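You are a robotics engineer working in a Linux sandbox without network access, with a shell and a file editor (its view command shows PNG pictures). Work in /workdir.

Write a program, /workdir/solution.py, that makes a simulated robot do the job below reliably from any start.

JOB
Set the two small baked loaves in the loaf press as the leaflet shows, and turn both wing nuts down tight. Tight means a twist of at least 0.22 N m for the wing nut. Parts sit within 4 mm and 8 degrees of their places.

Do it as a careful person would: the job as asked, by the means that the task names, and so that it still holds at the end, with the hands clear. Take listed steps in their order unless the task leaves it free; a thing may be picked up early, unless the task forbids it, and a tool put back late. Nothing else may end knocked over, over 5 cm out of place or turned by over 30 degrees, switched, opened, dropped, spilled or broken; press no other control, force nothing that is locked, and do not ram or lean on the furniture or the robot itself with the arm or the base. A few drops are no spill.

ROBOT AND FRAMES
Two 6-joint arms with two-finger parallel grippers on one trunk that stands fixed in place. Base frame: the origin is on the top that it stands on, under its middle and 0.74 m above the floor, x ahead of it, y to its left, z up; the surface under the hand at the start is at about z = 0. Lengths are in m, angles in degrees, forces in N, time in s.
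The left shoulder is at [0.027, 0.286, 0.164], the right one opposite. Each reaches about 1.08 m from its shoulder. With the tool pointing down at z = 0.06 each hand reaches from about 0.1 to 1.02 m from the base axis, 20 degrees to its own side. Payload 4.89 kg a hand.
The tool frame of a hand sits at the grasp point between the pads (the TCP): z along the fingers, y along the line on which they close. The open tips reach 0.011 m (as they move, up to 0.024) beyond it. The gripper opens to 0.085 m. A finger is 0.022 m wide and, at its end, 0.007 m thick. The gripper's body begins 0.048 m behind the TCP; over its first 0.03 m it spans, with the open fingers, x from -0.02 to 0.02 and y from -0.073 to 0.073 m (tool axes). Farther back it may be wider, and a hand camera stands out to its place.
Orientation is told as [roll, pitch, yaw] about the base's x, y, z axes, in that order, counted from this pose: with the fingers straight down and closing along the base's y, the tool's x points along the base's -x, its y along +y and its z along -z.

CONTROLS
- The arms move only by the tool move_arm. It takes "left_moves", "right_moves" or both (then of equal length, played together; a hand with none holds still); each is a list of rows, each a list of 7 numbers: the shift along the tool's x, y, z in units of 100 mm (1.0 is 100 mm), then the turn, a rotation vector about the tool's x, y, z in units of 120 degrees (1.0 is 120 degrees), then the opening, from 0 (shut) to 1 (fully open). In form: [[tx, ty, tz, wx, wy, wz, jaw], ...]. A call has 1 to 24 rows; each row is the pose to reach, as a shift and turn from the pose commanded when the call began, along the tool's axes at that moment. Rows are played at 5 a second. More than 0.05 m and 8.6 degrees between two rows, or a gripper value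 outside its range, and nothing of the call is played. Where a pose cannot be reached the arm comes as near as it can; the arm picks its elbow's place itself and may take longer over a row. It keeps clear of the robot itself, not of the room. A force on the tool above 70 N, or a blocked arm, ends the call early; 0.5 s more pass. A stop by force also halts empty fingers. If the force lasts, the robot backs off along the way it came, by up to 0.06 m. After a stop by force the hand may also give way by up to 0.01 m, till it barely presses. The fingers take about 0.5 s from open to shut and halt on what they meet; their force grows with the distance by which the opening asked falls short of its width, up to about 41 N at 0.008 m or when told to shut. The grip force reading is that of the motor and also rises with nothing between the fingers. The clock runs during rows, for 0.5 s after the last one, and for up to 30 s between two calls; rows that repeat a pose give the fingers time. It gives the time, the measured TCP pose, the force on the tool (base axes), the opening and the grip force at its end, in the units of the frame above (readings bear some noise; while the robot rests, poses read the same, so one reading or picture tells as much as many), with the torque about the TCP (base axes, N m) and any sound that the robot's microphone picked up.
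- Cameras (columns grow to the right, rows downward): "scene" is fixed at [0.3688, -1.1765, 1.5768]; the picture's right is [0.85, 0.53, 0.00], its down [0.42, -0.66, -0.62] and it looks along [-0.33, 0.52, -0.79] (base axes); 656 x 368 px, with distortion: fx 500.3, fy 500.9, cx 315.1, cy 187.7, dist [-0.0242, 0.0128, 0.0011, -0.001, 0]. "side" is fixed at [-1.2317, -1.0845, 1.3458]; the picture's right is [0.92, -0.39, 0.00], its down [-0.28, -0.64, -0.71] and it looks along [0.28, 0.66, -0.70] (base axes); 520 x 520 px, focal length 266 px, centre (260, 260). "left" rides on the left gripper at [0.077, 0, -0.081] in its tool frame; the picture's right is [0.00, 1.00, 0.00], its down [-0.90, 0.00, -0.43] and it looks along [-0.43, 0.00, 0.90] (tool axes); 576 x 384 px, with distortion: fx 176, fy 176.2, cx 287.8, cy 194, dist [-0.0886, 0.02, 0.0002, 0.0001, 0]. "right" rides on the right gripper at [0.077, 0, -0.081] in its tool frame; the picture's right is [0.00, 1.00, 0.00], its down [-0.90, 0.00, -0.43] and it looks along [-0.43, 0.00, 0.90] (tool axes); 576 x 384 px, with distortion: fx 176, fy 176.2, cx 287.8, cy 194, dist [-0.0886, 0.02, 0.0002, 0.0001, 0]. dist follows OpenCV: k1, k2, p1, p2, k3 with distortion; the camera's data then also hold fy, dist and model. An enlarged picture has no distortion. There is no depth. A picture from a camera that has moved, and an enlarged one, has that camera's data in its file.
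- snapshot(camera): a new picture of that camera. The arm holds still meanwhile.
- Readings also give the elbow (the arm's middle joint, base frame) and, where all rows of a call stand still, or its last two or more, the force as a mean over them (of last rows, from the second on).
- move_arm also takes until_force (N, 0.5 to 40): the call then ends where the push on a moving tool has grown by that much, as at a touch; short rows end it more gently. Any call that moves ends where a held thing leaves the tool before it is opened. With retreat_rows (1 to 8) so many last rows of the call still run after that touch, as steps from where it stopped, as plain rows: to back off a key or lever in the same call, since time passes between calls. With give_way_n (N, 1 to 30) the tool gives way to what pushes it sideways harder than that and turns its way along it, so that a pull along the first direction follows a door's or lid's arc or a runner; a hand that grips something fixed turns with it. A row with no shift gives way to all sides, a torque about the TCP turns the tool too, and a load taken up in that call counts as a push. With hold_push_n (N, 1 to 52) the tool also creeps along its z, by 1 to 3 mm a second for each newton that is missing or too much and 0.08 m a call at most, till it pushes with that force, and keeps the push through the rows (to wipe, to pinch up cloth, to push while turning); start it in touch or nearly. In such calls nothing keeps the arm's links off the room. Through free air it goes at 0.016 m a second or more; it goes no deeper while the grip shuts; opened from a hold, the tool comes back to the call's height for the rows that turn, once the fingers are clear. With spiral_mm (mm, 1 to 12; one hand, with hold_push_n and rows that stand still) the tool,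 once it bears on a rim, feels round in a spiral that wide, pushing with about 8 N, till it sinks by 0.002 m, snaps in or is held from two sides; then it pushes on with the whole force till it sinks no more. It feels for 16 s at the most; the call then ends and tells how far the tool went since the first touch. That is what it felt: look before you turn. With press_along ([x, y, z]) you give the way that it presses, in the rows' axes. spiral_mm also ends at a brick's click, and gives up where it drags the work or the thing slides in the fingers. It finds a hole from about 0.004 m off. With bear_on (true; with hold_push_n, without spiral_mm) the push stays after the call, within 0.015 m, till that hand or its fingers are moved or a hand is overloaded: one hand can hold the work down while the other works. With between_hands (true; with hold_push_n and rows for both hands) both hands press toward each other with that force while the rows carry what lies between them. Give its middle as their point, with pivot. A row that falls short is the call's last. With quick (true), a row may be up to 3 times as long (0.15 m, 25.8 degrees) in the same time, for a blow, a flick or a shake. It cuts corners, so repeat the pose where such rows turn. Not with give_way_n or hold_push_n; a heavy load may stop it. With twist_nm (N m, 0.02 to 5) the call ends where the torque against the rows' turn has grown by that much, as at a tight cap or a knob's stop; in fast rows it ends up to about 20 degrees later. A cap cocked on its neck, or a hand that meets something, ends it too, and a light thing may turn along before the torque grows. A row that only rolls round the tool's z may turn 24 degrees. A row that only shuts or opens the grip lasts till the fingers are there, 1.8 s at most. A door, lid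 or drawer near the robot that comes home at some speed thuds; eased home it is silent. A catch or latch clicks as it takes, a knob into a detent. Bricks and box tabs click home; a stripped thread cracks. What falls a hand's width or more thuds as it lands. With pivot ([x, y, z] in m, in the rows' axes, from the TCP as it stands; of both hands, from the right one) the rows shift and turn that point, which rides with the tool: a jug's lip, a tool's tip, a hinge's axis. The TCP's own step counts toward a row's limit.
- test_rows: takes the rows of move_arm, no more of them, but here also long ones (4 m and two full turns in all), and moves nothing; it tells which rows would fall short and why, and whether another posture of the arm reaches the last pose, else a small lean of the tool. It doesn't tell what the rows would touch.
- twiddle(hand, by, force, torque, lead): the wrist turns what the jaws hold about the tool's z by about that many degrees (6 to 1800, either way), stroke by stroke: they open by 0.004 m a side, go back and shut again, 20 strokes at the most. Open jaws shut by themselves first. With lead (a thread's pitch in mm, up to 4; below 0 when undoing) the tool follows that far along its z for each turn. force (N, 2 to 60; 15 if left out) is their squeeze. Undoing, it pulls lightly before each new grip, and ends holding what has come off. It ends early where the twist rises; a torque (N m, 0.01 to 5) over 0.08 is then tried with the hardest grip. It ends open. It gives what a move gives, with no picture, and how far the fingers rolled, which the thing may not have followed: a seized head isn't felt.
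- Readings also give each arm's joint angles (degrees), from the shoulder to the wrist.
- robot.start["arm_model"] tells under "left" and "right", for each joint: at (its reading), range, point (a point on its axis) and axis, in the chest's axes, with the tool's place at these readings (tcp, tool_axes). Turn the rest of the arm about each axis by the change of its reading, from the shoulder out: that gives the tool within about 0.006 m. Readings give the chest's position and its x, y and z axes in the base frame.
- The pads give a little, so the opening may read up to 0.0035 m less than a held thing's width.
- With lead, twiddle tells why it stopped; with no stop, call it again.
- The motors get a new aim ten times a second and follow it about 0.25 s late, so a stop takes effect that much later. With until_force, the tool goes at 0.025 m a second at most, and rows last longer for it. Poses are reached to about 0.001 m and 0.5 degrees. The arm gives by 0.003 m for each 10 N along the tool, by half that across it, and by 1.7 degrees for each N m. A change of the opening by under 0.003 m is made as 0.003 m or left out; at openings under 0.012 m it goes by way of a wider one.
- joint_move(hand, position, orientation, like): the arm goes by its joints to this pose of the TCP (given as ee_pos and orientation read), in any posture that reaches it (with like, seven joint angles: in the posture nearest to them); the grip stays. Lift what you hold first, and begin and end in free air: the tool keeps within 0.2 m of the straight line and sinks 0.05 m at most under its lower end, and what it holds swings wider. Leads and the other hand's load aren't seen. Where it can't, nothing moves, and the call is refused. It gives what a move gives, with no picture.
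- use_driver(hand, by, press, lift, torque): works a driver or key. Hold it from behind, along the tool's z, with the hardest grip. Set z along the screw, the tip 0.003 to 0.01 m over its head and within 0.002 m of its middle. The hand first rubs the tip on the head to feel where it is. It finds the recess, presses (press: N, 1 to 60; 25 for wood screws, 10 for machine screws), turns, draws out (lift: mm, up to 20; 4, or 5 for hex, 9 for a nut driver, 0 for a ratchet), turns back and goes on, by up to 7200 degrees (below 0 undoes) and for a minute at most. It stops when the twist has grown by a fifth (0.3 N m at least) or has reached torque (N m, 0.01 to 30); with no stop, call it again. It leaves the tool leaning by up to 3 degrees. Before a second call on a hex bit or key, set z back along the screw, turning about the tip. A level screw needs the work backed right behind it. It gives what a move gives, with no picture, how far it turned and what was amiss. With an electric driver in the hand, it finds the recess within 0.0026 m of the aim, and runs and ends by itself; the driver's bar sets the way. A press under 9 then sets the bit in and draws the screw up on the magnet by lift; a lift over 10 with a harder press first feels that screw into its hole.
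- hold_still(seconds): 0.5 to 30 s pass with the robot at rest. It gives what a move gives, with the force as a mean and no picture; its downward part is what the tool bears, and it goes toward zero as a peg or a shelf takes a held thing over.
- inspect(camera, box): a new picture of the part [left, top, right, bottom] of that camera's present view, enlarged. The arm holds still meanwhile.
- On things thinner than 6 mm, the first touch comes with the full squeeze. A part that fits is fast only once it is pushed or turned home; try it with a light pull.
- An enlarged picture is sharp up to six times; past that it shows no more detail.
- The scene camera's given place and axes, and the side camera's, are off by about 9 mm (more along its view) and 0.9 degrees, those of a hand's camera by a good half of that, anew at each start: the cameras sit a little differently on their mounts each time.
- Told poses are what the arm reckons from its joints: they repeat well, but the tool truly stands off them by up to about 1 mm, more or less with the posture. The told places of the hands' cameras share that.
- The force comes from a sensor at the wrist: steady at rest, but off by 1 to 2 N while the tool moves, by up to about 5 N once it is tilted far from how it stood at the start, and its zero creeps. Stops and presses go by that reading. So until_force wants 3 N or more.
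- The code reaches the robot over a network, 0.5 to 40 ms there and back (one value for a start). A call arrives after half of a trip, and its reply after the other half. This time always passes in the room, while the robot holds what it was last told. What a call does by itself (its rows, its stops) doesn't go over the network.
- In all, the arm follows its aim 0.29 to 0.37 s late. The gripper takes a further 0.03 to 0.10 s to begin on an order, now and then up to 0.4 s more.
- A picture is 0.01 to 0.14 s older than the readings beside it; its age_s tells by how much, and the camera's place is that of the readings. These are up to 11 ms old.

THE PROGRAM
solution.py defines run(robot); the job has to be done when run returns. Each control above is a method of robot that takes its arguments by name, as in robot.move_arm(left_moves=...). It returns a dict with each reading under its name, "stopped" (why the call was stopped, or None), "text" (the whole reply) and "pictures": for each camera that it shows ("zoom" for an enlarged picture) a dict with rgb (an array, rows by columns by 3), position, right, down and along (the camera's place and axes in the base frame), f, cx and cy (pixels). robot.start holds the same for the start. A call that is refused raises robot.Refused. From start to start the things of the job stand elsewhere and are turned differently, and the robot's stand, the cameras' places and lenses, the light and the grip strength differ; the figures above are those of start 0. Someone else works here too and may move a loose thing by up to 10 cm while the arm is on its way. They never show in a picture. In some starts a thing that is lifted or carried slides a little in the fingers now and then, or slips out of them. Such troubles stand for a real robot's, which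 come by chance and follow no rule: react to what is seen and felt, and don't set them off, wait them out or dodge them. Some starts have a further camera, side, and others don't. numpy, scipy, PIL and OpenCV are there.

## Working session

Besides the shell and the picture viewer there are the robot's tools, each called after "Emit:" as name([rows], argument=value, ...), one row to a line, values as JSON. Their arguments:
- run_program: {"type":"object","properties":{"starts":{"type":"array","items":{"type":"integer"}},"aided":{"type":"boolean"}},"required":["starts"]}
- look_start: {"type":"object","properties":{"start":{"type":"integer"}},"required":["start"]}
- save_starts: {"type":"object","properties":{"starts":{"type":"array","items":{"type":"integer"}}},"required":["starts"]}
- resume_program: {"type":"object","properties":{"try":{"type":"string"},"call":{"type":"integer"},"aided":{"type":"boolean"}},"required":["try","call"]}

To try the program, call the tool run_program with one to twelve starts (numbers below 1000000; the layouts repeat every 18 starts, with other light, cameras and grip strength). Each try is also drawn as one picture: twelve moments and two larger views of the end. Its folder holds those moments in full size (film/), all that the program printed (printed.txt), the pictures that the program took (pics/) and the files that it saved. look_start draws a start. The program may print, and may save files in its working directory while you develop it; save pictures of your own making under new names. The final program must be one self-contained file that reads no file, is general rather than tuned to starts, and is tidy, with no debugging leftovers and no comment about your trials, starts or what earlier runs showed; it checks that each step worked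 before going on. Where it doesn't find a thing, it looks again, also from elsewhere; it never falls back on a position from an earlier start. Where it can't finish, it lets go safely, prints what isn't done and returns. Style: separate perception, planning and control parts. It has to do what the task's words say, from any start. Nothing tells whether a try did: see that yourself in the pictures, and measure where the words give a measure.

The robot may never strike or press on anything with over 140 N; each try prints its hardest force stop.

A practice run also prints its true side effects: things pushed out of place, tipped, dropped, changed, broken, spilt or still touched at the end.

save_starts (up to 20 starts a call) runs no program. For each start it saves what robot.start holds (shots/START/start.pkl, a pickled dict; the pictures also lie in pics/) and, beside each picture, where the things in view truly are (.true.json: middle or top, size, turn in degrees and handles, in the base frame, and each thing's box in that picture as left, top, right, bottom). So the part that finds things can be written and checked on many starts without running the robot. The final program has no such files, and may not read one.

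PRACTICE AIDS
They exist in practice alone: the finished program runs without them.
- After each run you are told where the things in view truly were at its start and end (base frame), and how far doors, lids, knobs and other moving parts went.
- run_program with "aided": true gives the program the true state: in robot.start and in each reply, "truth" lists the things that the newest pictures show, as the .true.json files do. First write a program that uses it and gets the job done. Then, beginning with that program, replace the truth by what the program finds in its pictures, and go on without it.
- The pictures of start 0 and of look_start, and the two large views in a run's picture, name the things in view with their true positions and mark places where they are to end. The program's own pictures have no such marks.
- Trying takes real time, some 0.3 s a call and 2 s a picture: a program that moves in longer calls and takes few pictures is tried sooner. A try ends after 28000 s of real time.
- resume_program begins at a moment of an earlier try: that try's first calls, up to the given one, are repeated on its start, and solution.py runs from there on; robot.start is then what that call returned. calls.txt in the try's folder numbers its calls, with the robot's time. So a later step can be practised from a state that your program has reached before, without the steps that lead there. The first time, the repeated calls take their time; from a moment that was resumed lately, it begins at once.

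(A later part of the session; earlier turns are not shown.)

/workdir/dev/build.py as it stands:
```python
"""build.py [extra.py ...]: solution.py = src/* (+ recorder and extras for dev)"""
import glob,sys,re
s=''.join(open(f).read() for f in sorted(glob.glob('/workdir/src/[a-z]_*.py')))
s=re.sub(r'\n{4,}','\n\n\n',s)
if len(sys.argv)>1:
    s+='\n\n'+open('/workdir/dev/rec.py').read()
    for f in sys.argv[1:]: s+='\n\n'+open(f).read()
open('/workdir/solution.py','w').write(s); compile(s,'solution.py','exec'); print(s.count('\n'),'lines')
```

```bash
cd /workdir && python3 dev/build.py && wc -l solution.py src/*.py && cat src/l_grips.py src/v_handler.py
```

```text
2365 lines
  2365 solution.py
   136 src/a_geometry.py
   308 src/b_edges.py
    99 src/c_shapes.py
   121 src/d_kinds.py
   225 src/e_finder.py
    61 src/f_scene.py
   122 src/l_grips.py
    93 src/m_kinematics.py
   108 src/n_room.py
    33 src/o_paths.py
   248 src/p_planner.py
   139 src/s_arms.py
    50 src/t_mover.py
   142 src/u_surveyor.py
   214 src/v_handler.py
   122 src/w_screwing.py
   144 src/x_job.py
  4730 total


# ======================================================================================
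# Planning: how each part is held, and where it belongs
# ======================================================================================

def finger_reach(gap):
    """How far the finger tips stand beyond the TCP at an opening."""
    return np.sqrt(0.0575 ** 2 - (gap / 2 - 0.0057) ** 2) - 0.033


@dataclass
class Grip:
    tool: np.ndarray  # the pose of the tool in the part's frame
    width: float
    cost: float = 0.0
    fallen: float = None  # for a grip whose finger tips graze the floor: the tilt of the part that it suits

    @property
    def lowest(self):
        """The height of the shut finger tips' lowest corner in the part's frame."""
        reach = finger_reach(self.width)
        return transform(self.tool, [(x, y * self.width, reach) for x in (-11 * MM, 11 * MM) for y in (-0.5, 0.5)])[:, 2].min()


def grips(width, height, inset, leans, across=(90,), along=0, cost=0.0):
    """Grips whose finger tips reach an inset past a point of the part, with the camera on either side.

    The jaws close at the angles `across` to the part's length, and the tool leans about that line.
    """
    tips = shift(z=inset * MM - finger_reach(width * MM))
    return [Grip(shift(along * MM, 0, height * MM) @ turn(EZ, way - 90) @ turn(EY, lean) @ DOWN @ turn(EZ, side) @ tips,
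                 width * MM, cost + 0.3 * (side > 0 and lean > 0))
            for way in across for lean in leans for side in (0, 180)]


def grazing_grips(tilt, height, lean, cost):
    """Tip-to-tip grips of a fallen wing nut, which reach down to the floor because a wing's tip lies on it.

    The nut is widest at the given height over the floor; that place comes near the fingers' lowest corners.
    """
    tip = turn(EX, tilt)
    corner = transform(tip, 16.8 * MM * EZ) - MM * np.array([0, max(11 - lean / 2.4, 4.5), height])
    level = shift(*corner) @ turn(EX, lean) @ shift(y=11 * MM) @ turn(EX, -lean)
    return [Grip(inverse(tip) @ level @ grip.tool, grip.width, grip.cost, tilt) for grip in grips(42, 0, 0, [lean], (0,), cost=cost)]


GRIPS = {
    "base": grips(66, 20, 1.7, [0]),
    "mould": grips(57.5, 43, 10, [0, 15, 30]) + grips(57.5, 43, 10, [0, 15, 30], along=20, cost=0.6),
    "loaf": grips(47, 33, 8, [0]) + grips(47, 33, 8, [15, 30], cost=0.5),
    "plate": grips(16, 22, 8, [0, 20, 35], across=(90,)) + grips(16, 22, 8, [0, 20, 35], across=(0, 30, 60, 120, 150), cost=0.3),
    "spacer": grips(32, 20, 8, [0, 15, 30, 45, 60, 75, 90]),
    "bar": grips(32, 8, 5, [0], along=-20)[:1] + grips(32, 8, 5, [0, 15, 30], cost=1.0),
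    "washer": grips(24, 2, 4.5, [0]) + grips(24, 2, 1.7, [0], cost=1.0) + grips(24, 2, 3.5, [15], cost=1.0),
    "wing nut": (grips(42, 16.8, 10.8, [0], across=(0,)) + grips(42, 16.8, 8, [20, 35], across=(0,))
                 + grazing_grips(90, 8.5, 0, 0.0) + grazing_grips(90, 8.5, 12, 3.0)
                 + grazing_grips(124, 4.2, 20, 0.0) + grazing_grips(124, 4.2, 34, 1.5)),
}
SCREWING_GRIP = GRIPS["wing nut"][0]           # by the tips of the wings
FORK_GRIP = grips(21, 16.8, 6.7, [0])[0]       # loosely astride the wings, which then bear on the fingers' edges


@dataclass(eq=False)
class Seat:
    """The place of a part on the part that carries it. Heights count up from that place."""
    kind: Kind
    host: Thing
    offset: np.ndarray
    entry: float                    # the height at which the part first meets its guide
    release: float = 0.0            # the height at which it is let go
    finger_floor: float = -np.inf   # the height below which the finger tips find no room
    firm: bool = True               # whether it may be pressed into place
    any_turn: bool = False          # whether the part's turn about its own z is of no matter
    rough: bool = False             # whether the part is just to be got out of the hand
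    ways: np.ndarray = None         # its allowed poses there, if not the upright ones
    thing: Thing = None             # the part that has been put there

    @property
    def pose(self):
        return self.offset if self.host is None else self.host.pose @ self.offset

    @property
    def variants(self):
        """All the poses, in the seat's frame, in which the part is rightly placed."""
        if self.ways is not None:
            return self.ways
        if self.any_turn and not self.kind.is_round:
            return np.array([turn(EZ, yaw) for yaw in range(0, 360, 15)])
        return self.kind.symmetries

    def release_height(self, grip):
        return max(self.release, self.finger_floor - grip.lowest)


def mould_seat(base, side):
    return Seat(MOULD, base, shift(side * SEAT_X * MM, 0, SEAT_Z * MM), entry=4 * MM)


def loaf_seat(mould):
    return Seat(LOAF, mould, shift(z=3 * MM), entry=51 * MM, finger_floor=53 * MM, firm=False)


def plate_seat(mould):
    return Seat(PLATE, mould, shift(z=43 * MM), entry=11 * MM, release=2 * MM, firm=False)


def spacer_seat(plate):
    return Seat(SPACER, plate, shift(z=8 * MM), entry=21 * MM, release=2.5 * MM, firm=False, any_turn=True)


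def bar_seat(base):
    return Seat(BAR, base, shift(z=SHOULDER_Z * MM), entry=(STUD_TOP_Z - SHOULDER_Z) * MM)


def washer_seat(base, side):
    return Seat(WASHER, base, shift(side * STUD_X * MM, 0, 114 * MM), entry=(STUD_TOP_Z - 114) * MM, finger_floor=1.5 * MM, any_turn=True)


def nut_seat(base, side):
    """Where a wing nut rests on the first thread of a stud, before it is turned."""
    return Seat(NUT, base, shift(side * STUD_X * MM, 0, 125 * MM), entry=(STUD_TOP_Z - 125) * MM, release=1.5 * MM, any_turn=True)


def around(kind, T, border):
    """Corners of a box that holds a part and a border round it."""
    low, high = kind.shape.corners.min(0) - border, kind.shape.corners.max(0) + border
    return transform(T, np.array(list(itertools.product(*zip(low, high)))))


class Handler:
    """Takes parts up and sets them into their seats, one at a time."""
    LOAF_OPENINGS = MM * np.array([50.6, 47.5, 44.4, 41.3, 38.2])
    LOAF_HELD, LOAF_GONE = 2.8, 1.0  # squeezes in N, far below one that dents

    def __init__(self, mover, surveyor, planner):
        self.mover, self.surveyor, self.planner = mover, surveyor, planner
        self.arms, self.scene = mover.arms, planner.scene
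        self.hand = None  # the one that worked last

    def lose(self, thing, why):
        self.scene.lose(thing)
        raise Setback(f"a {thing.kind.name} {why}")

    def refit(self, thing, earlier=()):
        """Takes a close look at a resting part and corrects its pose."""
        view = self.surveyor.look(self.hand, around(thing.kind, thing.pose, 10 * MM))
        hold = thing.resting_belief()
        fit = self.scene.fitted(thing, [view], thing.pose, 4 * MM, hold)
        if fit.score < thing.kind.least_score:
            self.lose(thing, "is not where it was")
        thing.pose = self.scene.fitted(thing, [view, *earlier], fit.pose, 1.5 * MM, hold).pose if earlier else fit.pose
        return view

    def pick(self, transfer):
        hand, thing, grip, stance = transfer.hand, transfer.thing, transfer.grip, transfer.pick
        self.hand, thing.pose = hand, thing.pose @ stance.variant

        def tool(height=0.0):
            return moved(self.planner.as_gripped(thing.kind, thing.pose, grip) @ grip.tool, height * stance.up)

        self.mover.park(other(hand))
        self.arms.opening[hand] = stance.opening
        self.mover.travel(hand, stance.above)
        above = self.refit(thing)
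        if distance(tool(), stance.tool) > 5 * MM or turn_between(tool(), stance.tool) > 8:
            raise Setback(f"a {thing.kind.name} lies otherwise than was planned for")
        self.arms.go(hand, tool(Planner.PICK_RISE - 0.01))
        if self.mover.feel(hand, tool(1.5 * MM), 6, 5 * MM) and distance(self.arms.aim[hand], tool()) > 4.5 * MM:
            raise Setback(f"the fingers met something on the way to a {thing.kind.name}")
        self.arms.settle(hand)
        self.refit(thing, [above])
        self.arms.go(hand, tool(0.0 if grip.fallen is None else -MM))
        self._shut(thing.kind, grip)
        self.mover.load = Load(hand, thing, inverse(tool()) @ thing.pose, grip.width, transfer)
        self._check_hold()
        self.mover.slide(hand, Planner.FIRST_LIFT * EZ, 0.01)
        self._check_hold()

    def _shut(self, kind, grip):
        """Closes on a loaf by small steps until they hold it, and on anything else at first gently and then hard."""
        for opening in self.LOAF_OPENINGS if kind is LOAF else (grip.width + 2 * MM, grip.width - 3 * MM, 0.0):
            self.arms.set_jaws(self.hand, opening)
            if kind is LOAF and self.arms.squeeze(self.hand) > self.LOAF_HELD:
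                break

    def _check_hold(self):
        """Makes sure that the jaws are still on the part, and moves its record along with the hand."""
        load = self.mover.load
        load.thing.pose = self.arms.pose(load.hand) @ load.in_hand
        if load.thing.kind is LOAF:
            held = self.arms.squeeze(load.hand) > self.LOAF_GONE
        else:
            held = abs(self.arms.gap(load.hand) - load.width + MM) < 4.5 * MM
        if not held:
            self.mover.load = None
            self.lose(load.thing, "is not between the fingers")

    def _measure_hold(self, view):
        """Corrects the held part's pose in the hand, also if it has slid."""
        load, tool = self.mover.load, view.tool
        thing, guess = load.thing, tool @ load.in_hand
        fit = self.scene.fitted(thing, [view], guess, 2.5 * MM, belief([1.5 * MM, 0.4 * MM, 0.5 * MM], [1.5, 2, 1.5], tool))
        loose = belief([5 * MM, 0.4 * MM, 5 * MM], [2, 8, 2], tool)
        for x, z in ((0, 0), (0, 5), (0, 10), (5, 2), (-5, 2)):
            slid = self.scene.fitted(thing, [view], moved(guess, tool[:3, :3] @ [x * MM, 0, z * MM]), 5 * MM, loose)
            if slid.score > fit.score + 0.06:
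                fit = slid
        if fit.score < thing.kind.least_score:
            raise Setback(f"a {thing.kind.name} is not seen to be held rightly")
        thing.pose, load.in_hand = fit.pose, inverse(tool) @ fit.pose

    def measure_base(self):
        """Makes sure in a wide view that the base is still there, and corrects its pose."""
        base = self.scene.base
        view = self.surveyor.look(self.hand, around(BASE, base.pose, 10 * MM), tiles=2)
        fit = self.scene.fitted(base, [view], base.pose, 3 * MM, belief([1.5 * MM, 1.5 * MM, 0.15 * MM], [0.1, 0.1, 0.5]))
        if fit.score < BASE.least_score:
            self.lose(base, "is not where it was")
        self.scene.record(base, fit.pose)

    def measure_host(self, seat, view):
        """Corrects the pose of the part that carries a seat, if a close view shows enough of it."""
        play = (0.6 * MM, 0.1) if seat.host is self.scene.base else (1.2 * MM, 0.5)
        fit = self.scene.fitted(seat.host, [view], seat.host.pose, 2.5 * MM, belief([play[0], play[0], 0.15 * MM], [0.1, 0.1, play[1]]))
        if fit.score > seat.host.kind.least_score:
            self.scene.record(seat.host, fit.pose)

    def _true_grip(self, seat, planned):
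        load = self.mover.load
        return Grip(inverse(unspun(load.in_hand, inverse(planned.tool)) if seat.any_turn else load.in_hand), load.width)

    def place(self, seat, planned, stance):
        """Brings the held part over a seat, lowers it in and lets it go."""
        hand, thing, grip = self.hand, self.mover.load.thing, planned
        soft = thing.kind is LOAF  # has no edges to be measured by while it is held

        def tool(height, aside=(0, 0)):
            return seat.pose @ shift(*aside, height) @ stance.variant @ grip.tool

        try:
            self.mover.travel(hand, stance.above)
        finally:
            self._check_hold()
        if seat.host is not None:
            self.measure_base()
        for hover in (Planner.PLACE_RISE, 12 * MM if soft else 6 * MM):
            if hover < Planner.PLACE_RISE:
                self.arms.go(hand, tool(seat.entry + hover), 0.01)
                self.arms.settle(hand)
                self._check_hold()
            target = around(thing.kind, seat.pose @ stance.variant, 12 * MM)
            view = self.surveyor.look(hand, np.vstack([target, around(thing.kind, thing.pose, 8 * MM)]))
            if not soft and not seat.rough:
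                self._measure_hold(view)
            if seat.host is not None:
                self.measure_host(seat, view)
            grip = self._true_grip(seat, planned)
        self.arms.go(hand, tool(seat.entry + hover))
        self._check_hold()
        release = seat.release_height(grip)
        self._insert(seat, tool, release, stance.up)
        self.arms.set_jaws(hand, grip.width + Planner.RELEASE_SPARE)
        self.mover.load = None
        sunk = min(0.0, (seat.pose @ stance.variant - thing.pose)[:3, 3] @ stance.up)
        thing.pose = thing.kind.landed(moved(thing.pose, sunk * stance.up))
        self.mover.slide(hand, (seat.entry - release + Planner.PLACE_RISE + 0.02) * stance.up, 0.015)
        self.arms.settle(hand)
        if seat.host is not None and not self.finds_seated(seat, thing):
            self.lose(thing, "is not seen in its place")

    def _insert(self, seat, tool, release, up):
        """Lowers the held part to its height of release, feeling round for the way in where it is blocked."""
        hand = self.hand

        def height():
            return (self.arms.pose(hand) - tool(0))[:3, 3] @ up

        goal = release - 1.5 * MM * seat.firm
        for aside in [(0, 0)] + [way[:2] for size in (2.4, 4.5) for way in ring(size, 0, sides=6)]:
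            if any(aside):
                self.arms.go(hand, tool(height() + 2.5 * MM, aside))
                self._check_hold()
            self.mover.feel(hand, tool(goal, aside), 4, 2 * MM)
            self._check_hold()
            if seat.host is None or height() < release + 2 * MM:
                return
        raise Setback(f"a {seat.kind.name} does not go into its place")

    def finds_seated(self, seat, thing):
        """Looks whether a part sits in a seat, and books it there if it does."""
        kind = thing.kind
        upright = [T for T in seat.pose @ kind.symmetries if T[2, 2] > 0]
        seated = unspun(seat.pose, thing.pose) if seat.any_turn else min(upright, key=lambda T: turn_between(T, thing.pose))
        view = self.surveyor.look(self.hand, around(kind, seated, 15 * MM))
        fit = self.scene.fitted(thing, [view], seated, 3 * MM, belief([1.2 * MM, 1.2 * MM, 0.4 * MM], [0.7, 0.7, 3]))
        if fit.score > kind.least_score and top_likeness(kind, fit.pose, view) > 0.4:
            self.scene.record(thing, fit.pose)
            thing.placed, seat.thing = True, thing
        return thing.placed

    def look_into(self, seat, thing):
        """Goes to see whether a part that was lost near a seat has ended in it."""
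        place = seat.pose[:3, 3] + seat.entry * EZ
        self.hand = HANDS[bool(place[1] < 0)]
        self.mover.park(other(self.hand))
        self.surveyor.stand_over(self.hand, place, heading(seat.pose[:3, 1] * np.sign(seat.pose[0, 1])), 10, 0.17)
        self.measure_base()
        return self.finds_seated(seat, thing)

    def unload(self):
        """Tries once more to bring the held part to the seat that it was taken for, or else puts it down."""
        load = self.mover.load
        self.hand, transfer, load.transfer = load.hand, load.transfer, None
        self.mover.park(other(load.hand))
        grip = Grip(inverse(load.in_hand), load.width)
        seats = [transfer.seat] if transfer and transfer.seat.host is not None else []
        reach = self.mover.router.reach(load.hand, [load.thing])
        for seat in itertools.chain(seats, self.planner.dumps(load.thing)):
            stance = self.planner.leaving(reach, seat, grip)
            if stance and self.mover.way(load.hand, stance.above, [stance.tool]):
                return self.place(seat, grip, stance)
        raise Setback(f"there is no room to put a {load.thing.kind.name} down")

    def withdraw(self):
        """Frees the working hand after a setback."""
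        hand = self.hand
        if hand is None:
            return
        if self.mover.load is None and self.arms.opening[hand] < self.arms.gap(hand) + MM:
            self.arms.set_jaws(hand, self.arms.gap(hand) + 0.012)
        if self.arms.aim[hand][2, 3] < 0.2:
            self.mover.slide(hand, 0.045 * EZ)
        self.arms.settle(hand)
        if self.mover.load:
            self._check_hold()
```

```bash
cd /workdir && cat src/p_planner.py src/n_room.py src/o_paths.py
```

```text
PARKED = {"left": shift(0.3, 0.26, 0.56) @ turn(EZ, -90) @ DOWN, "right": shift(0.3, -0.26, 0.56) @ turn(EZ, 90) @ DOWN}


class Router:
    """Plans collision-free ways for one arm at a time."""
    WANTED, LEAST = 14 * MM, 3 * MM
    LIFTS = (0.0, 0.02, 0.05, 0.08, 0.12, 0.18, 0.26)

    def __init__(self, kinematics, scene):
        self.kinematics, self.scene = kinematics, scene

    def angles(self, hand, T):
        return self.kinematics[hand].solve(T[None])[0][0]

    def reach(self, hand, without=(), floor=0.0, other_pose=None):
        """The reach of a hand while the other one is at a pose, or parked."""
        idle = other(hand)
        balls = arm_balls(self.kinematics[idle], self.angles(idle, PARKED[idle] if other_pose is None else other_pose))
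        return Reach(self.kinematics[hand], Room(self.scene.solids(without), balls), floor)

    def routes(self, hand, poses, target, gap, load=None):
        """Rows that take a hand up, across and down to the target, for each free way; the better ones first."""
        arm, start = self.kinematics[hand], poses[hand]
        held, points = (None, None) if load is None else (load.thing, load.balls)
        floor = 0.0 if held is self.scene.base else self.scene.unknown_height()
        low, high = (self.reach(hand, [held], level, poses[other(hand)]) for level in (0.0, floor))
        balls = np.vstack(hand_balls(round(gap, 3)) + (() if load is None else (points,)))
        lowest = (placed_balls(np.array([start, target]), balls)[..., 2] - balls[:, 3]).min(1)
        upright_need = max(-0.05, min(self.LEAST, low.check(np.array([start, target]), gap, points)[1].min() - 2 * MM))
        narrow = []
        for detour, lift in itertools.product((False, True), self.LIFTS):
            first, last = (moved(T, EZ * max(0.0, floor + self.WANTED + 2 * MM + lift - z)) for T, z in zip((start, target), lowest))
            upright = np.vstack([blend(start, first, np.linspace(0, 1, 12)), blend(last, target, np.linspace(0, 1, 12))])
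            if low.check(upright, gap, points)[1].min() < upright_need:
                continue
            stations = [self.angles(hand, T) for T in (first, last)]
            if detour:
                open_air = self.angles(hand, shift(0.4, PARKED[hand][1, 3], 0.25 + lift) @ DOWN)
                stations.insert(1, np.r_[open_air[:5], (stations[0][5] + stations[1][5]) / 2])
            legs = [by_joints(arm, *ends) for ends in zip(stations, stations[1:])]
            across = np.vstack([np.linspace(a, b, 4 * len(leg)) for a, b, leg in zip(stations, stations[1:], legs)])
            clearance = high.check(arm.poses(across), gap, points)[1]
            at_ends = min(clearance[0], clearance[-1]) - MM
            legs = [straight(start, first)] * (distance(start, first) > MM) + legs
            legs += [straight(last, target)] * (distance(last, target) > MM)
            path = [T for leg in legs for T in leg + leg[-1:]]
            if clearance.min() > min(self.WANTED, max(2 * self.LEAST, at_ends)):
                yield path
            elif clearance.min() > min(self.LEAST, max(at_ends, Reach.BLOCKED)):
                narrow.append((clearance.min(), path))
        yield from (path for _, path in sorted(narrow, key=lambda entry: -entry[0]))


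@dataclass
class Load:
    """A part in a hand."""
    hand: str
    thing: Thing
    in_hand: np.ndarray  # its pose in the tool frame
    width: float
    transfer: "Transfer" = None  # the one that it was taken for, while it is worth another try

    @property
    def balls(self):
        return load_balls(self.thing.kind, self.in_hand)


@dataclass
class Stance:
    """Where a hand takes or leaves a part, and the way up from there."""
    cost: float
    tool: np.ndarray
    variant: np.ndarray
    rise: np.ndarray
    opening: float

    @property
    def up(self):
        return unit(self.rise)

    @property
    def above(self):
        return moved(self.tool, self.rise)


@dataclass
class Transfer:
    thing: Thing
    seat: Seat
    hand: str
    grip: Grip
    pick: Stance
    place: Stance

    @property
    def cost(self):
        return self.grip.cost + self.pick.cost + self.place.cost

    @property
    def handy(self):
        """Whether the hand has room and a good view at the seat."""
        return self.grip.fallen is None and self.place.cost < 3


class Planner:
    """Chooses the hand, the grip and the poses with which a part gets to its seat."""
    PICK_RISE, FIRST_LIFT, PLACE_RISE = 0.07, 0.02, 0.025
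    SPARES = ((14 * MM, 0.0), (7 * MM, 1.5))  # how much wider the jaws may open, at what cost
    RELEASE_SPARE = 9 * MM
    CHOICES = 12

    def __init__(self, router):
        self.router, self.scene = router, router.scene

    def _best_stance(self, reach, grip, frame, variants, spare, rise, up=None):
        """The handiest way to hold a part whose pose is any of the variants within a frame, or None."""
        tools = frame @ variants @ grip.tool
        usable = (tools[:, 2, 2] < 0.2) & (np.abs(tools[:, 2, 1]) < 0.6)
        if not usable.any():
            return None
        variants, tools = variants[usable], tools[usable]
        ups = unit(EZ - tools[:, 2:3, 1] * tools[:, :3, 1]) if up is None else np.tile(up, (len(tools), 1))
        costs = (np.degrees(np.arccos(np.clip(-tools[:, 2, 2], -1, 1))) / 40) ** 2
        costs += np.abs(tools[:, 1, 3] - reach.kinematics.points[0, 1]) ** 2
        tightest = np.full(len(tools), Room.FAR)
        opening = min(grip.width + spare, FULL_OPENING)
        for height, gap in ((0, grip.width), (0, opening), (10 * MM, opening), (0.5 * rise, opening), (rise, opening)):
            alive = np.flatnonzero(np.isfinite(costs))
            if len(alive) == 0:
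                return None
            poses = tools[alive]
            poses[:, :3, 3] += height * ups[alive]
            angles, clearance = reach.check(poses, gap)
            costs[alive] += 0.15 * ((angles[:, 4] - 90) / 60) ** 4 + 0.1 * (angles[:, 5] / 165) ** 8
            costs[alive[clearance < (1.5 * MM if height else -MM)]] = np.inf
            if height:
                tightest[alive] = np.minimum(tightest[alive], clearance)
        costs += 3 * np.clip(1 - tightest / (10 * MM), 0, 1) ** 2
        k = costs.argmin()
        return Stance(costs[k], tools[k], variants[k], rise * ups[k], opening) if np.isfinite(costs[k]) else None

    def as_gripped(self, kind, T, grip):
        """A part's pose as the fingers go by it: a fallen wing nut counts as lying on the floor with its wings level."""
        if grip.fallen is None:
            return T
        axes, middle = turn(EZ, heading(T[:3, 2]) + 90) @ turn(EX, grip.fallen), transform(T, kind.middle)
        return self.scene.ground().resting(kind, shift(*middle) @ axes @ shift(*-kind.middle))[0][0]

    def taking(self, reach, kind, T, grip):
        """The best stance for taking a part that rests at a pose, or None."""
        tilt = angle(T[:3, 2], EZ)
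        if kind is NUT and abs(tilt - (grip.fallen or 0)) > (45 if grip.fallen is None else 17):
            return None
        for spare, cost in self.SPARES:
            stance = self._best_stance(reach, grip, self.as_gripped(kind, T, grip), kind.symmetries, spare, self.PICK_RISE)
            if stance:
                stance.cost += cost
                return stance
        return None

    def leaving(self, reach, seat, grip):
        """The best stance for leaving a part at a seat."""
        release = seat.release_height(grip)
        return self._best_stance(reach, grip, seat.pose @ shift(z=release), seat.variants, self.RELEASE_SPARE,
                                 seat.entry - release + self.PLACE_RISE, seat.pose[:3, 2])

    def transfers(self, thing, seats, without=()):
        """All the ways of bringing a part straight to one of the seats, the best first."""
        found = []
        for hand in HANDS:
            reach = self.router.reach(hand, [thing, *without])
            for grip in GRIPS[thing.kind.name]:
                pick = self.taking(reach, thing.kind, thing.pose, grip)
                for seat in seats if pick else ():
                    place = self.leaving(reach, seat, grip)
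                    if place:
                        found.append(Transfer(thing, seat, hand, grip, pick, place))
        return sorted(found, key=lambda transfer: transfer.cost)

    def spots(self, thing, rest, yaws, room):
        """Seats on the board with room round them for a part, the nearest to its present place first."""
        kind, half = thing.kind, BOARD_SOLID.half
        grid = np.array([(x, y, 2 * half[2]) for x in np.arange(-half[0], half[0], 0.01) for y in np.arange(-half[1], half[1], 0.01)])
        solids, found = self.scene.bodies([thing]) + self.scene.pegs, []
        for yaw in yaws:
            lying = kind.lying(rest, yaw)
            points = load_balls(kind, lying)[:, :3]
            lying, points = moved(lying, -EZ * points[:, 2].min()), points[points[:, 2] < points[:, 2].min() + 0.03][::3]
            cells = grid[(np.abs(grid[:, :2]) + np.abs(points[:, :2]).max(0) < half[:2] + 0.1 * kind.radius).all(1)]
            outlines = transform(self.scene.board, cells[:, None] + points * [1, 1, 0] + 0.005 * EZ)
            gaps = np.min([solid.distances(outlines.reshape(-1, 3)) for solid in solids], 0).reshape(outlines.shape[:2]).min(1)
            turned = min(turn_between(self.scene.board @ lying @ symmetry, thing.pose) for symmetry in kind.symmetries)
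            costs = np.linalg.norm(transform(self.scene.board, cells) - thing.middle, axis=1) / 0.1 + turned / 60
            costs += 4 * np.clip(1 - gaps / room, 0, 1) ** 2
            found += [(costs[k], cells[k], lying) for k in np.argsort(costs)[:40:10] if gaps[k] > 6 * MM]
        return [Seat(kind, None, self.scene.board @ shift(*cell), entry=0.0, release=0.5 * MM, any_turn=kind.is_round or kind is NUT,
                     ways=lying @ kind.symmetries) for _, cell, lying in sorted(found, key=lambda entry: entry[0])]

    def dumps(self, thing):
        """Seats on the board at which a part may just be got out of the hand."""
        for rest in thing.kind.landings:
            for spot in self.spots(thing, rest, np.arange(0, max(rest.period, 1), 30), 0.06)[:24]:
                spot.rough = True
                yield spot

    def base_is_steady(self, base):
        """Whether the base lies level, with its studs over what carries it."""
        studs = transform(base.pose, [(side * STUD_X * MM, 0, 0) for side in (-1, 1)] + [(0, side * 0.03, 0) for side in (-1, 1)])
        return bool(np.abs(self.scene.ground().heights(studs) - studs[:, 2]).max() < 2.5 * MM)

    def steadyings(self, base):
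        """Transfers of the base to level places close by."""
        for seat in self.spots(base, BASE.rests[0], np.arange(0, 180, 7.5), 0.035)[:30]:
            yield from (transfer for transfer in self.transfers(base, [seat])[:2] if transfer.cost < 3)

    def stagings(self, thing, seats):
        """Pairs of transfers that bring a part to a free spot, and from there to one of the seats."""
        kind, found = thing.kind, []
        for rest in kind.landings:
            spots = self.spots(thing, rest, np.arange(0, max(rest.period, 1), 45), 0.09)[:32]
            for first in sorted(self.transfers(thing, spots), key=lambda first: first.cost + 0.03 * spots.index(first.seat))[:8]:
                staged = Thing(kind, kind.landed(first.seat.pose @ first.place.variant))
                found += [(first, second) for second in self.transfers(staged, seats, [thing])[:1]]
        return found

    def choices(self, things, seats, cost):
        """Transfers that get one of the parts on towards one of the seats. Those that end handily there come first."""
        straight_ones = sorted((transfer for thing in things for transfer in self.transfers(thing, seats)), key=cost)
        yield from [transfer for transfer in straight_ones if transfer.handy][:self.CHOICES]
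        staged = sorted((pair for thing in things for pair in self.stagings(thing, seats)), key=lambda pair: cost(pair[0]) + 2 * pair[1].cost)
        yield from [first for first, second in staged if second.handy][:self.CHOICES]
        yield from [transfer for transfer in straight_ones if not transfer.handy][:self.CHOICES]
        yield from [first for first, second in staged if not second.handy][:self.CHOICES]

    def turnings(self, axis, grip, gap, yaws, sweep):
        """The hands and yaws from which a grip has room to turn clockwise about an axis, the best first."""
        found = []
        for hand in HANDS:
            reach = self.router.reach(hand, self.scene.of_kind(NUT))
            for first in yaws:
                tools = np.array([axis @ turn(EZ, yaw) @ grip.tool for yaw in np.linspace(first, first - sweep, 13)])
                angles, clearance = reach.check(tools, gap)
                rolls = angles[:, 5]
                if np.ptp(rolls) < sweep + 5 and clearance.min() > MM:
                    found.append((1e-5 * np.abs(rolls).max() + 0.01 * distance(axis, PARKED[hand]) - clearance.min(), hand, first))
        return [entry[1:] for entry in sorted(found)]


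@functools.lru_cache(256)
def hand_balls(gap):
    """Balls that fill the gripper at an opening, in the tool frame: those of its body, then the fingers'."""
    y, z = gap / 2 / MM, finger_reach(gap) / MM
    body = [(0, 0, -120, 42), (0, 0, -155, 41), (0, 0, -190, 41), (0, 0, -225, 44), (0, 0, -260, 46),
            (80, 0, -99, 20), (52, 0, -115, 13), (-42, 0, -96, 18), (-42, 0, -112, 18),
            (0, 9, -68, 21), (0, -9, -68, 21), (0, 24, -88, 21), (0, -24, -88, 21)]
    finger = [(x, y + 3.5, z - back, 3.7) for x in (-7.5, 0, 7.5) for back in (3.7, 10, 17, 25, 33)]
    finger += [(x, y + out, z, 0) for x in (-10.5, 10.5) for out in (0, 7)]
    finger += [(0, y + 7, z - back, 7) for back in (13, 24, 35)]
    for x in (-1, 1):
        finger += list(string_of_balls((5 * x, y + 25, z - 51), (5 * x, 61, -85), 10, 4))
        finger += list(string_of_balls((11 * x, y + 9, z - 46), (11 * x, 13, -77), 9, 4))
    return MM * np.array(body), MM * np.vstack([finger, np.array(finger) * [1, -1, 1, 1]])


class Room:
    """The solids and balls that a moving arm has to keep clear of."""
    FAR = 0.03

    def __init__(self, solids, balls):
        self.solids, self.balls = solids, balls

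    def clearance(self, centres, radii, floor=0.0):
        """For each row of balls, its least distance from anything in the room, up to FAR."""
        gaps = np.minimum(centres[..., 2] - radii - floor, self.FAR)
        low, high = centres.min((0, 1)) - radii.max() - self.FAR, centres.max((0, 1)) + radii.max() + self.FAR
        radii = np.broadcast_to(radii, gaps.shape)
        for solid in self.solids:
            if (solid.low < high).all() and (solid.high > low).all():
                near = centres[..., 2] - radii < solid.high[2] + self.FAR
                gaps[near] = np.minimum(gaps[near], solid.distances(centres[near]) - radii[near])
        for ball in self.balls:
            if (ball[:3] - ball[3] < high).all() and (ball[:3] + ball[3] > low).all():
                gaps = np.minimum(gaps, np.linalg.norm(centres - ball[:3], axis=-1) - ball[3] - radii)
        return gaps.min(1)


def placed_balls(poses, balls):
    return np.einsum("nij,mj->nmi", poses[:, :3, :3], balls[:, :3]) + poses[:, None, :3, 3]


def ball_gaps(centres, radii, other_centres, other_radii):
    """Row by row, the least distance between two sets of balls."""
    squares = (centres ** 2).sum(-1)[:, :, None] + (other_centres ** 2).sum(-1)[:, None] - 2 * centres @ other_centres.swapaxes(1, 2)
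    return (np.sqrt(np.abs(squares)) - radii[:, None] - other_radii).min((1, 2))


@functools.lru_cache(1)
def open_hand_balls():
    """A few balls that fill the fully open hand: those of the gripper, then those of the wrist behind it."""
    body, fingers = hand_balls(FULL_OPENING)
    balls = np.vstack([body, fingers[fingers[:, 3] > 5 * MM]])
    return balls[balls[:, 2] > -0.14], balls[balls[:, 2] <= -0.14]


class Reach:
    """Tells where one arm can go in a room."""
    ARM_MARGIN, BODY_MARGIN = 16 * MM, 2 * MM
    SELF_MARGIN = 26 * MM  # the robot will not bring its own parts any nearer to each other
    BLOCKED = -2 * MM

    def __init__(self, kinematics, room, floor):
        self.kinematics, self.room = kinematics, room
        self.floor = floor  # the height that the hand and its load have to stay above

    def check(self, poses, gap, load=None):
        """Joint angles and clearances of a stack of tool poses; the clearance is -1 where out of reach."""
        angles, reached = self.kinematics.solve(poses)
        clearance = np.where(reached, Room.FAR, -1.0)
        body, fingers = hand_balls(round(gap, 3))
        for balls in (fingers, body + [0, 0, 0, self.BODY_MARGIN], load):
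            alive = clearance > self.BLOCKED
            if balls is not None and alive.any():
                gaps = self.room.clearance(placed_balls(poses[alive], balls), balls[:, 3], self.floor)
                clearance[alive] = np.minimum(clearance[alive], gaps)
        alive = clearance > self.BLOCKED
        if alive.any():
            clearance[alive] = np.minimum(clearance[alive], self._arm_clearance(angles[alive], poses[alive], load))
        return angles, clearance

    def _arm_clearance(self, angles, poses, load):
        """How far the arm's links stay from the room, from each other and from the hand and its load."""
        arm = self.kinematics
        link, centres, radii = arm.link_of_ball, arm.link_centres(angles), arm.balls[:, 3]
        gripper, wrist = open_hand_balls()
        pairs = [(placed_balls(poses, gripper), gripper[:, 3] + self.SELF_MARGIN, link < 4),
                 (placed_balls(poses, wrist), wrist[:, 3] + self.SELF_MARGIN, link < 2),
                 (centres[:, link > 2], radii[link > 2] + self.SELF_MARGIN + 8 * MM, link < 2)]
        if load is not None:
            pairs.append((placed_balls(poses, load[::4]), load[::4, 3] + self.ARM_MARGIN, link < 4))
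        gaps = [ball_gaps(places, sizes, centres[:, near], radii[near]) for places, sizes, near in pairs]
        return np.min(gaps + [self.room.clearance(centres[:, link > 0], radii[link > 0] + self.ARM_MARGIN)], 0)


def arm_balls(kinematics, angles):
    """Balls that the other arm has to keep out of, in the base frame."""
    hand = np.vstack(open_hand_balls())
    centres = np.vstack([kinematics.link_centres(angles)[0], placed_balls(kinematics.poses(angles), hand)[0]])
    return np.c_[centres, np.r_[kinematics.balls[:, 3], hand[:, 3]] + Reach.SELF_MARGIN]


def load_balls(kind, in_hand):
    """Points all over a held part, in the tool frame."""
    _, kept = np.unique(np.round(kind.skin / (8 * MM)), axis=0, return_index=True)
    return np.c_[transform(in_hand, kind.skin[kept]), np.full(len(kept), 2 * MM)]


def eased(rows):
    """Shares of a way, row by row, that start and end at half speed."""
    steps = np.ones(int(np.ceil(max(rows, 1))) + 1)
    steps[[0, -1]] = 0.5
    return np.cumsum(steps) / steps.sum()


def straight(A, B, step=ROW_STEP):
    return list(blend(A, B, eased(max(distance(A, B) / step, turn_between(A, B) / ROW_TURN))))


def by_joints(kinematics, first, last):
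    """Rows of tool poses along the way on which all joints turn evenly."""
    probe = kinematics.poses(np.linspace(first, last, 13))
    rate = max(max(distance(A, B) / ROW_STEP, turn_between(A, B) / ROW_TURN) for A, B in zip(probe, probe[1:]))
    return list(kinematics.poses(first + (last - first) * eased(12 * rate)[:, None]))


def thinned(path, count):
    """At most count poses of a path, evenly spread and ending with its last."""
    return [path[i] for i in np.unique(np.linspace(len(path) - 1, 0, count, endpoint=False).round().astype(int))]


def nearest_on_path(path, T):
    """The pose on a path of rows that is nearest to T."""
    best = []
    for A, B in zip(path, path[1:]):
        way, offset = (difference(end, A) * [1, 1, 1, 0.1, 0.1, 0.1] for end in (B, T))
        share = np.clip(offset @ way / max(way @ way, 1e-12), 0, 1)
        best.append((np.linalg.norm(offset - share * way), blend(A, B, [share])[0]))
    return min(best, key=lambda entry: entry[0])[1]
```

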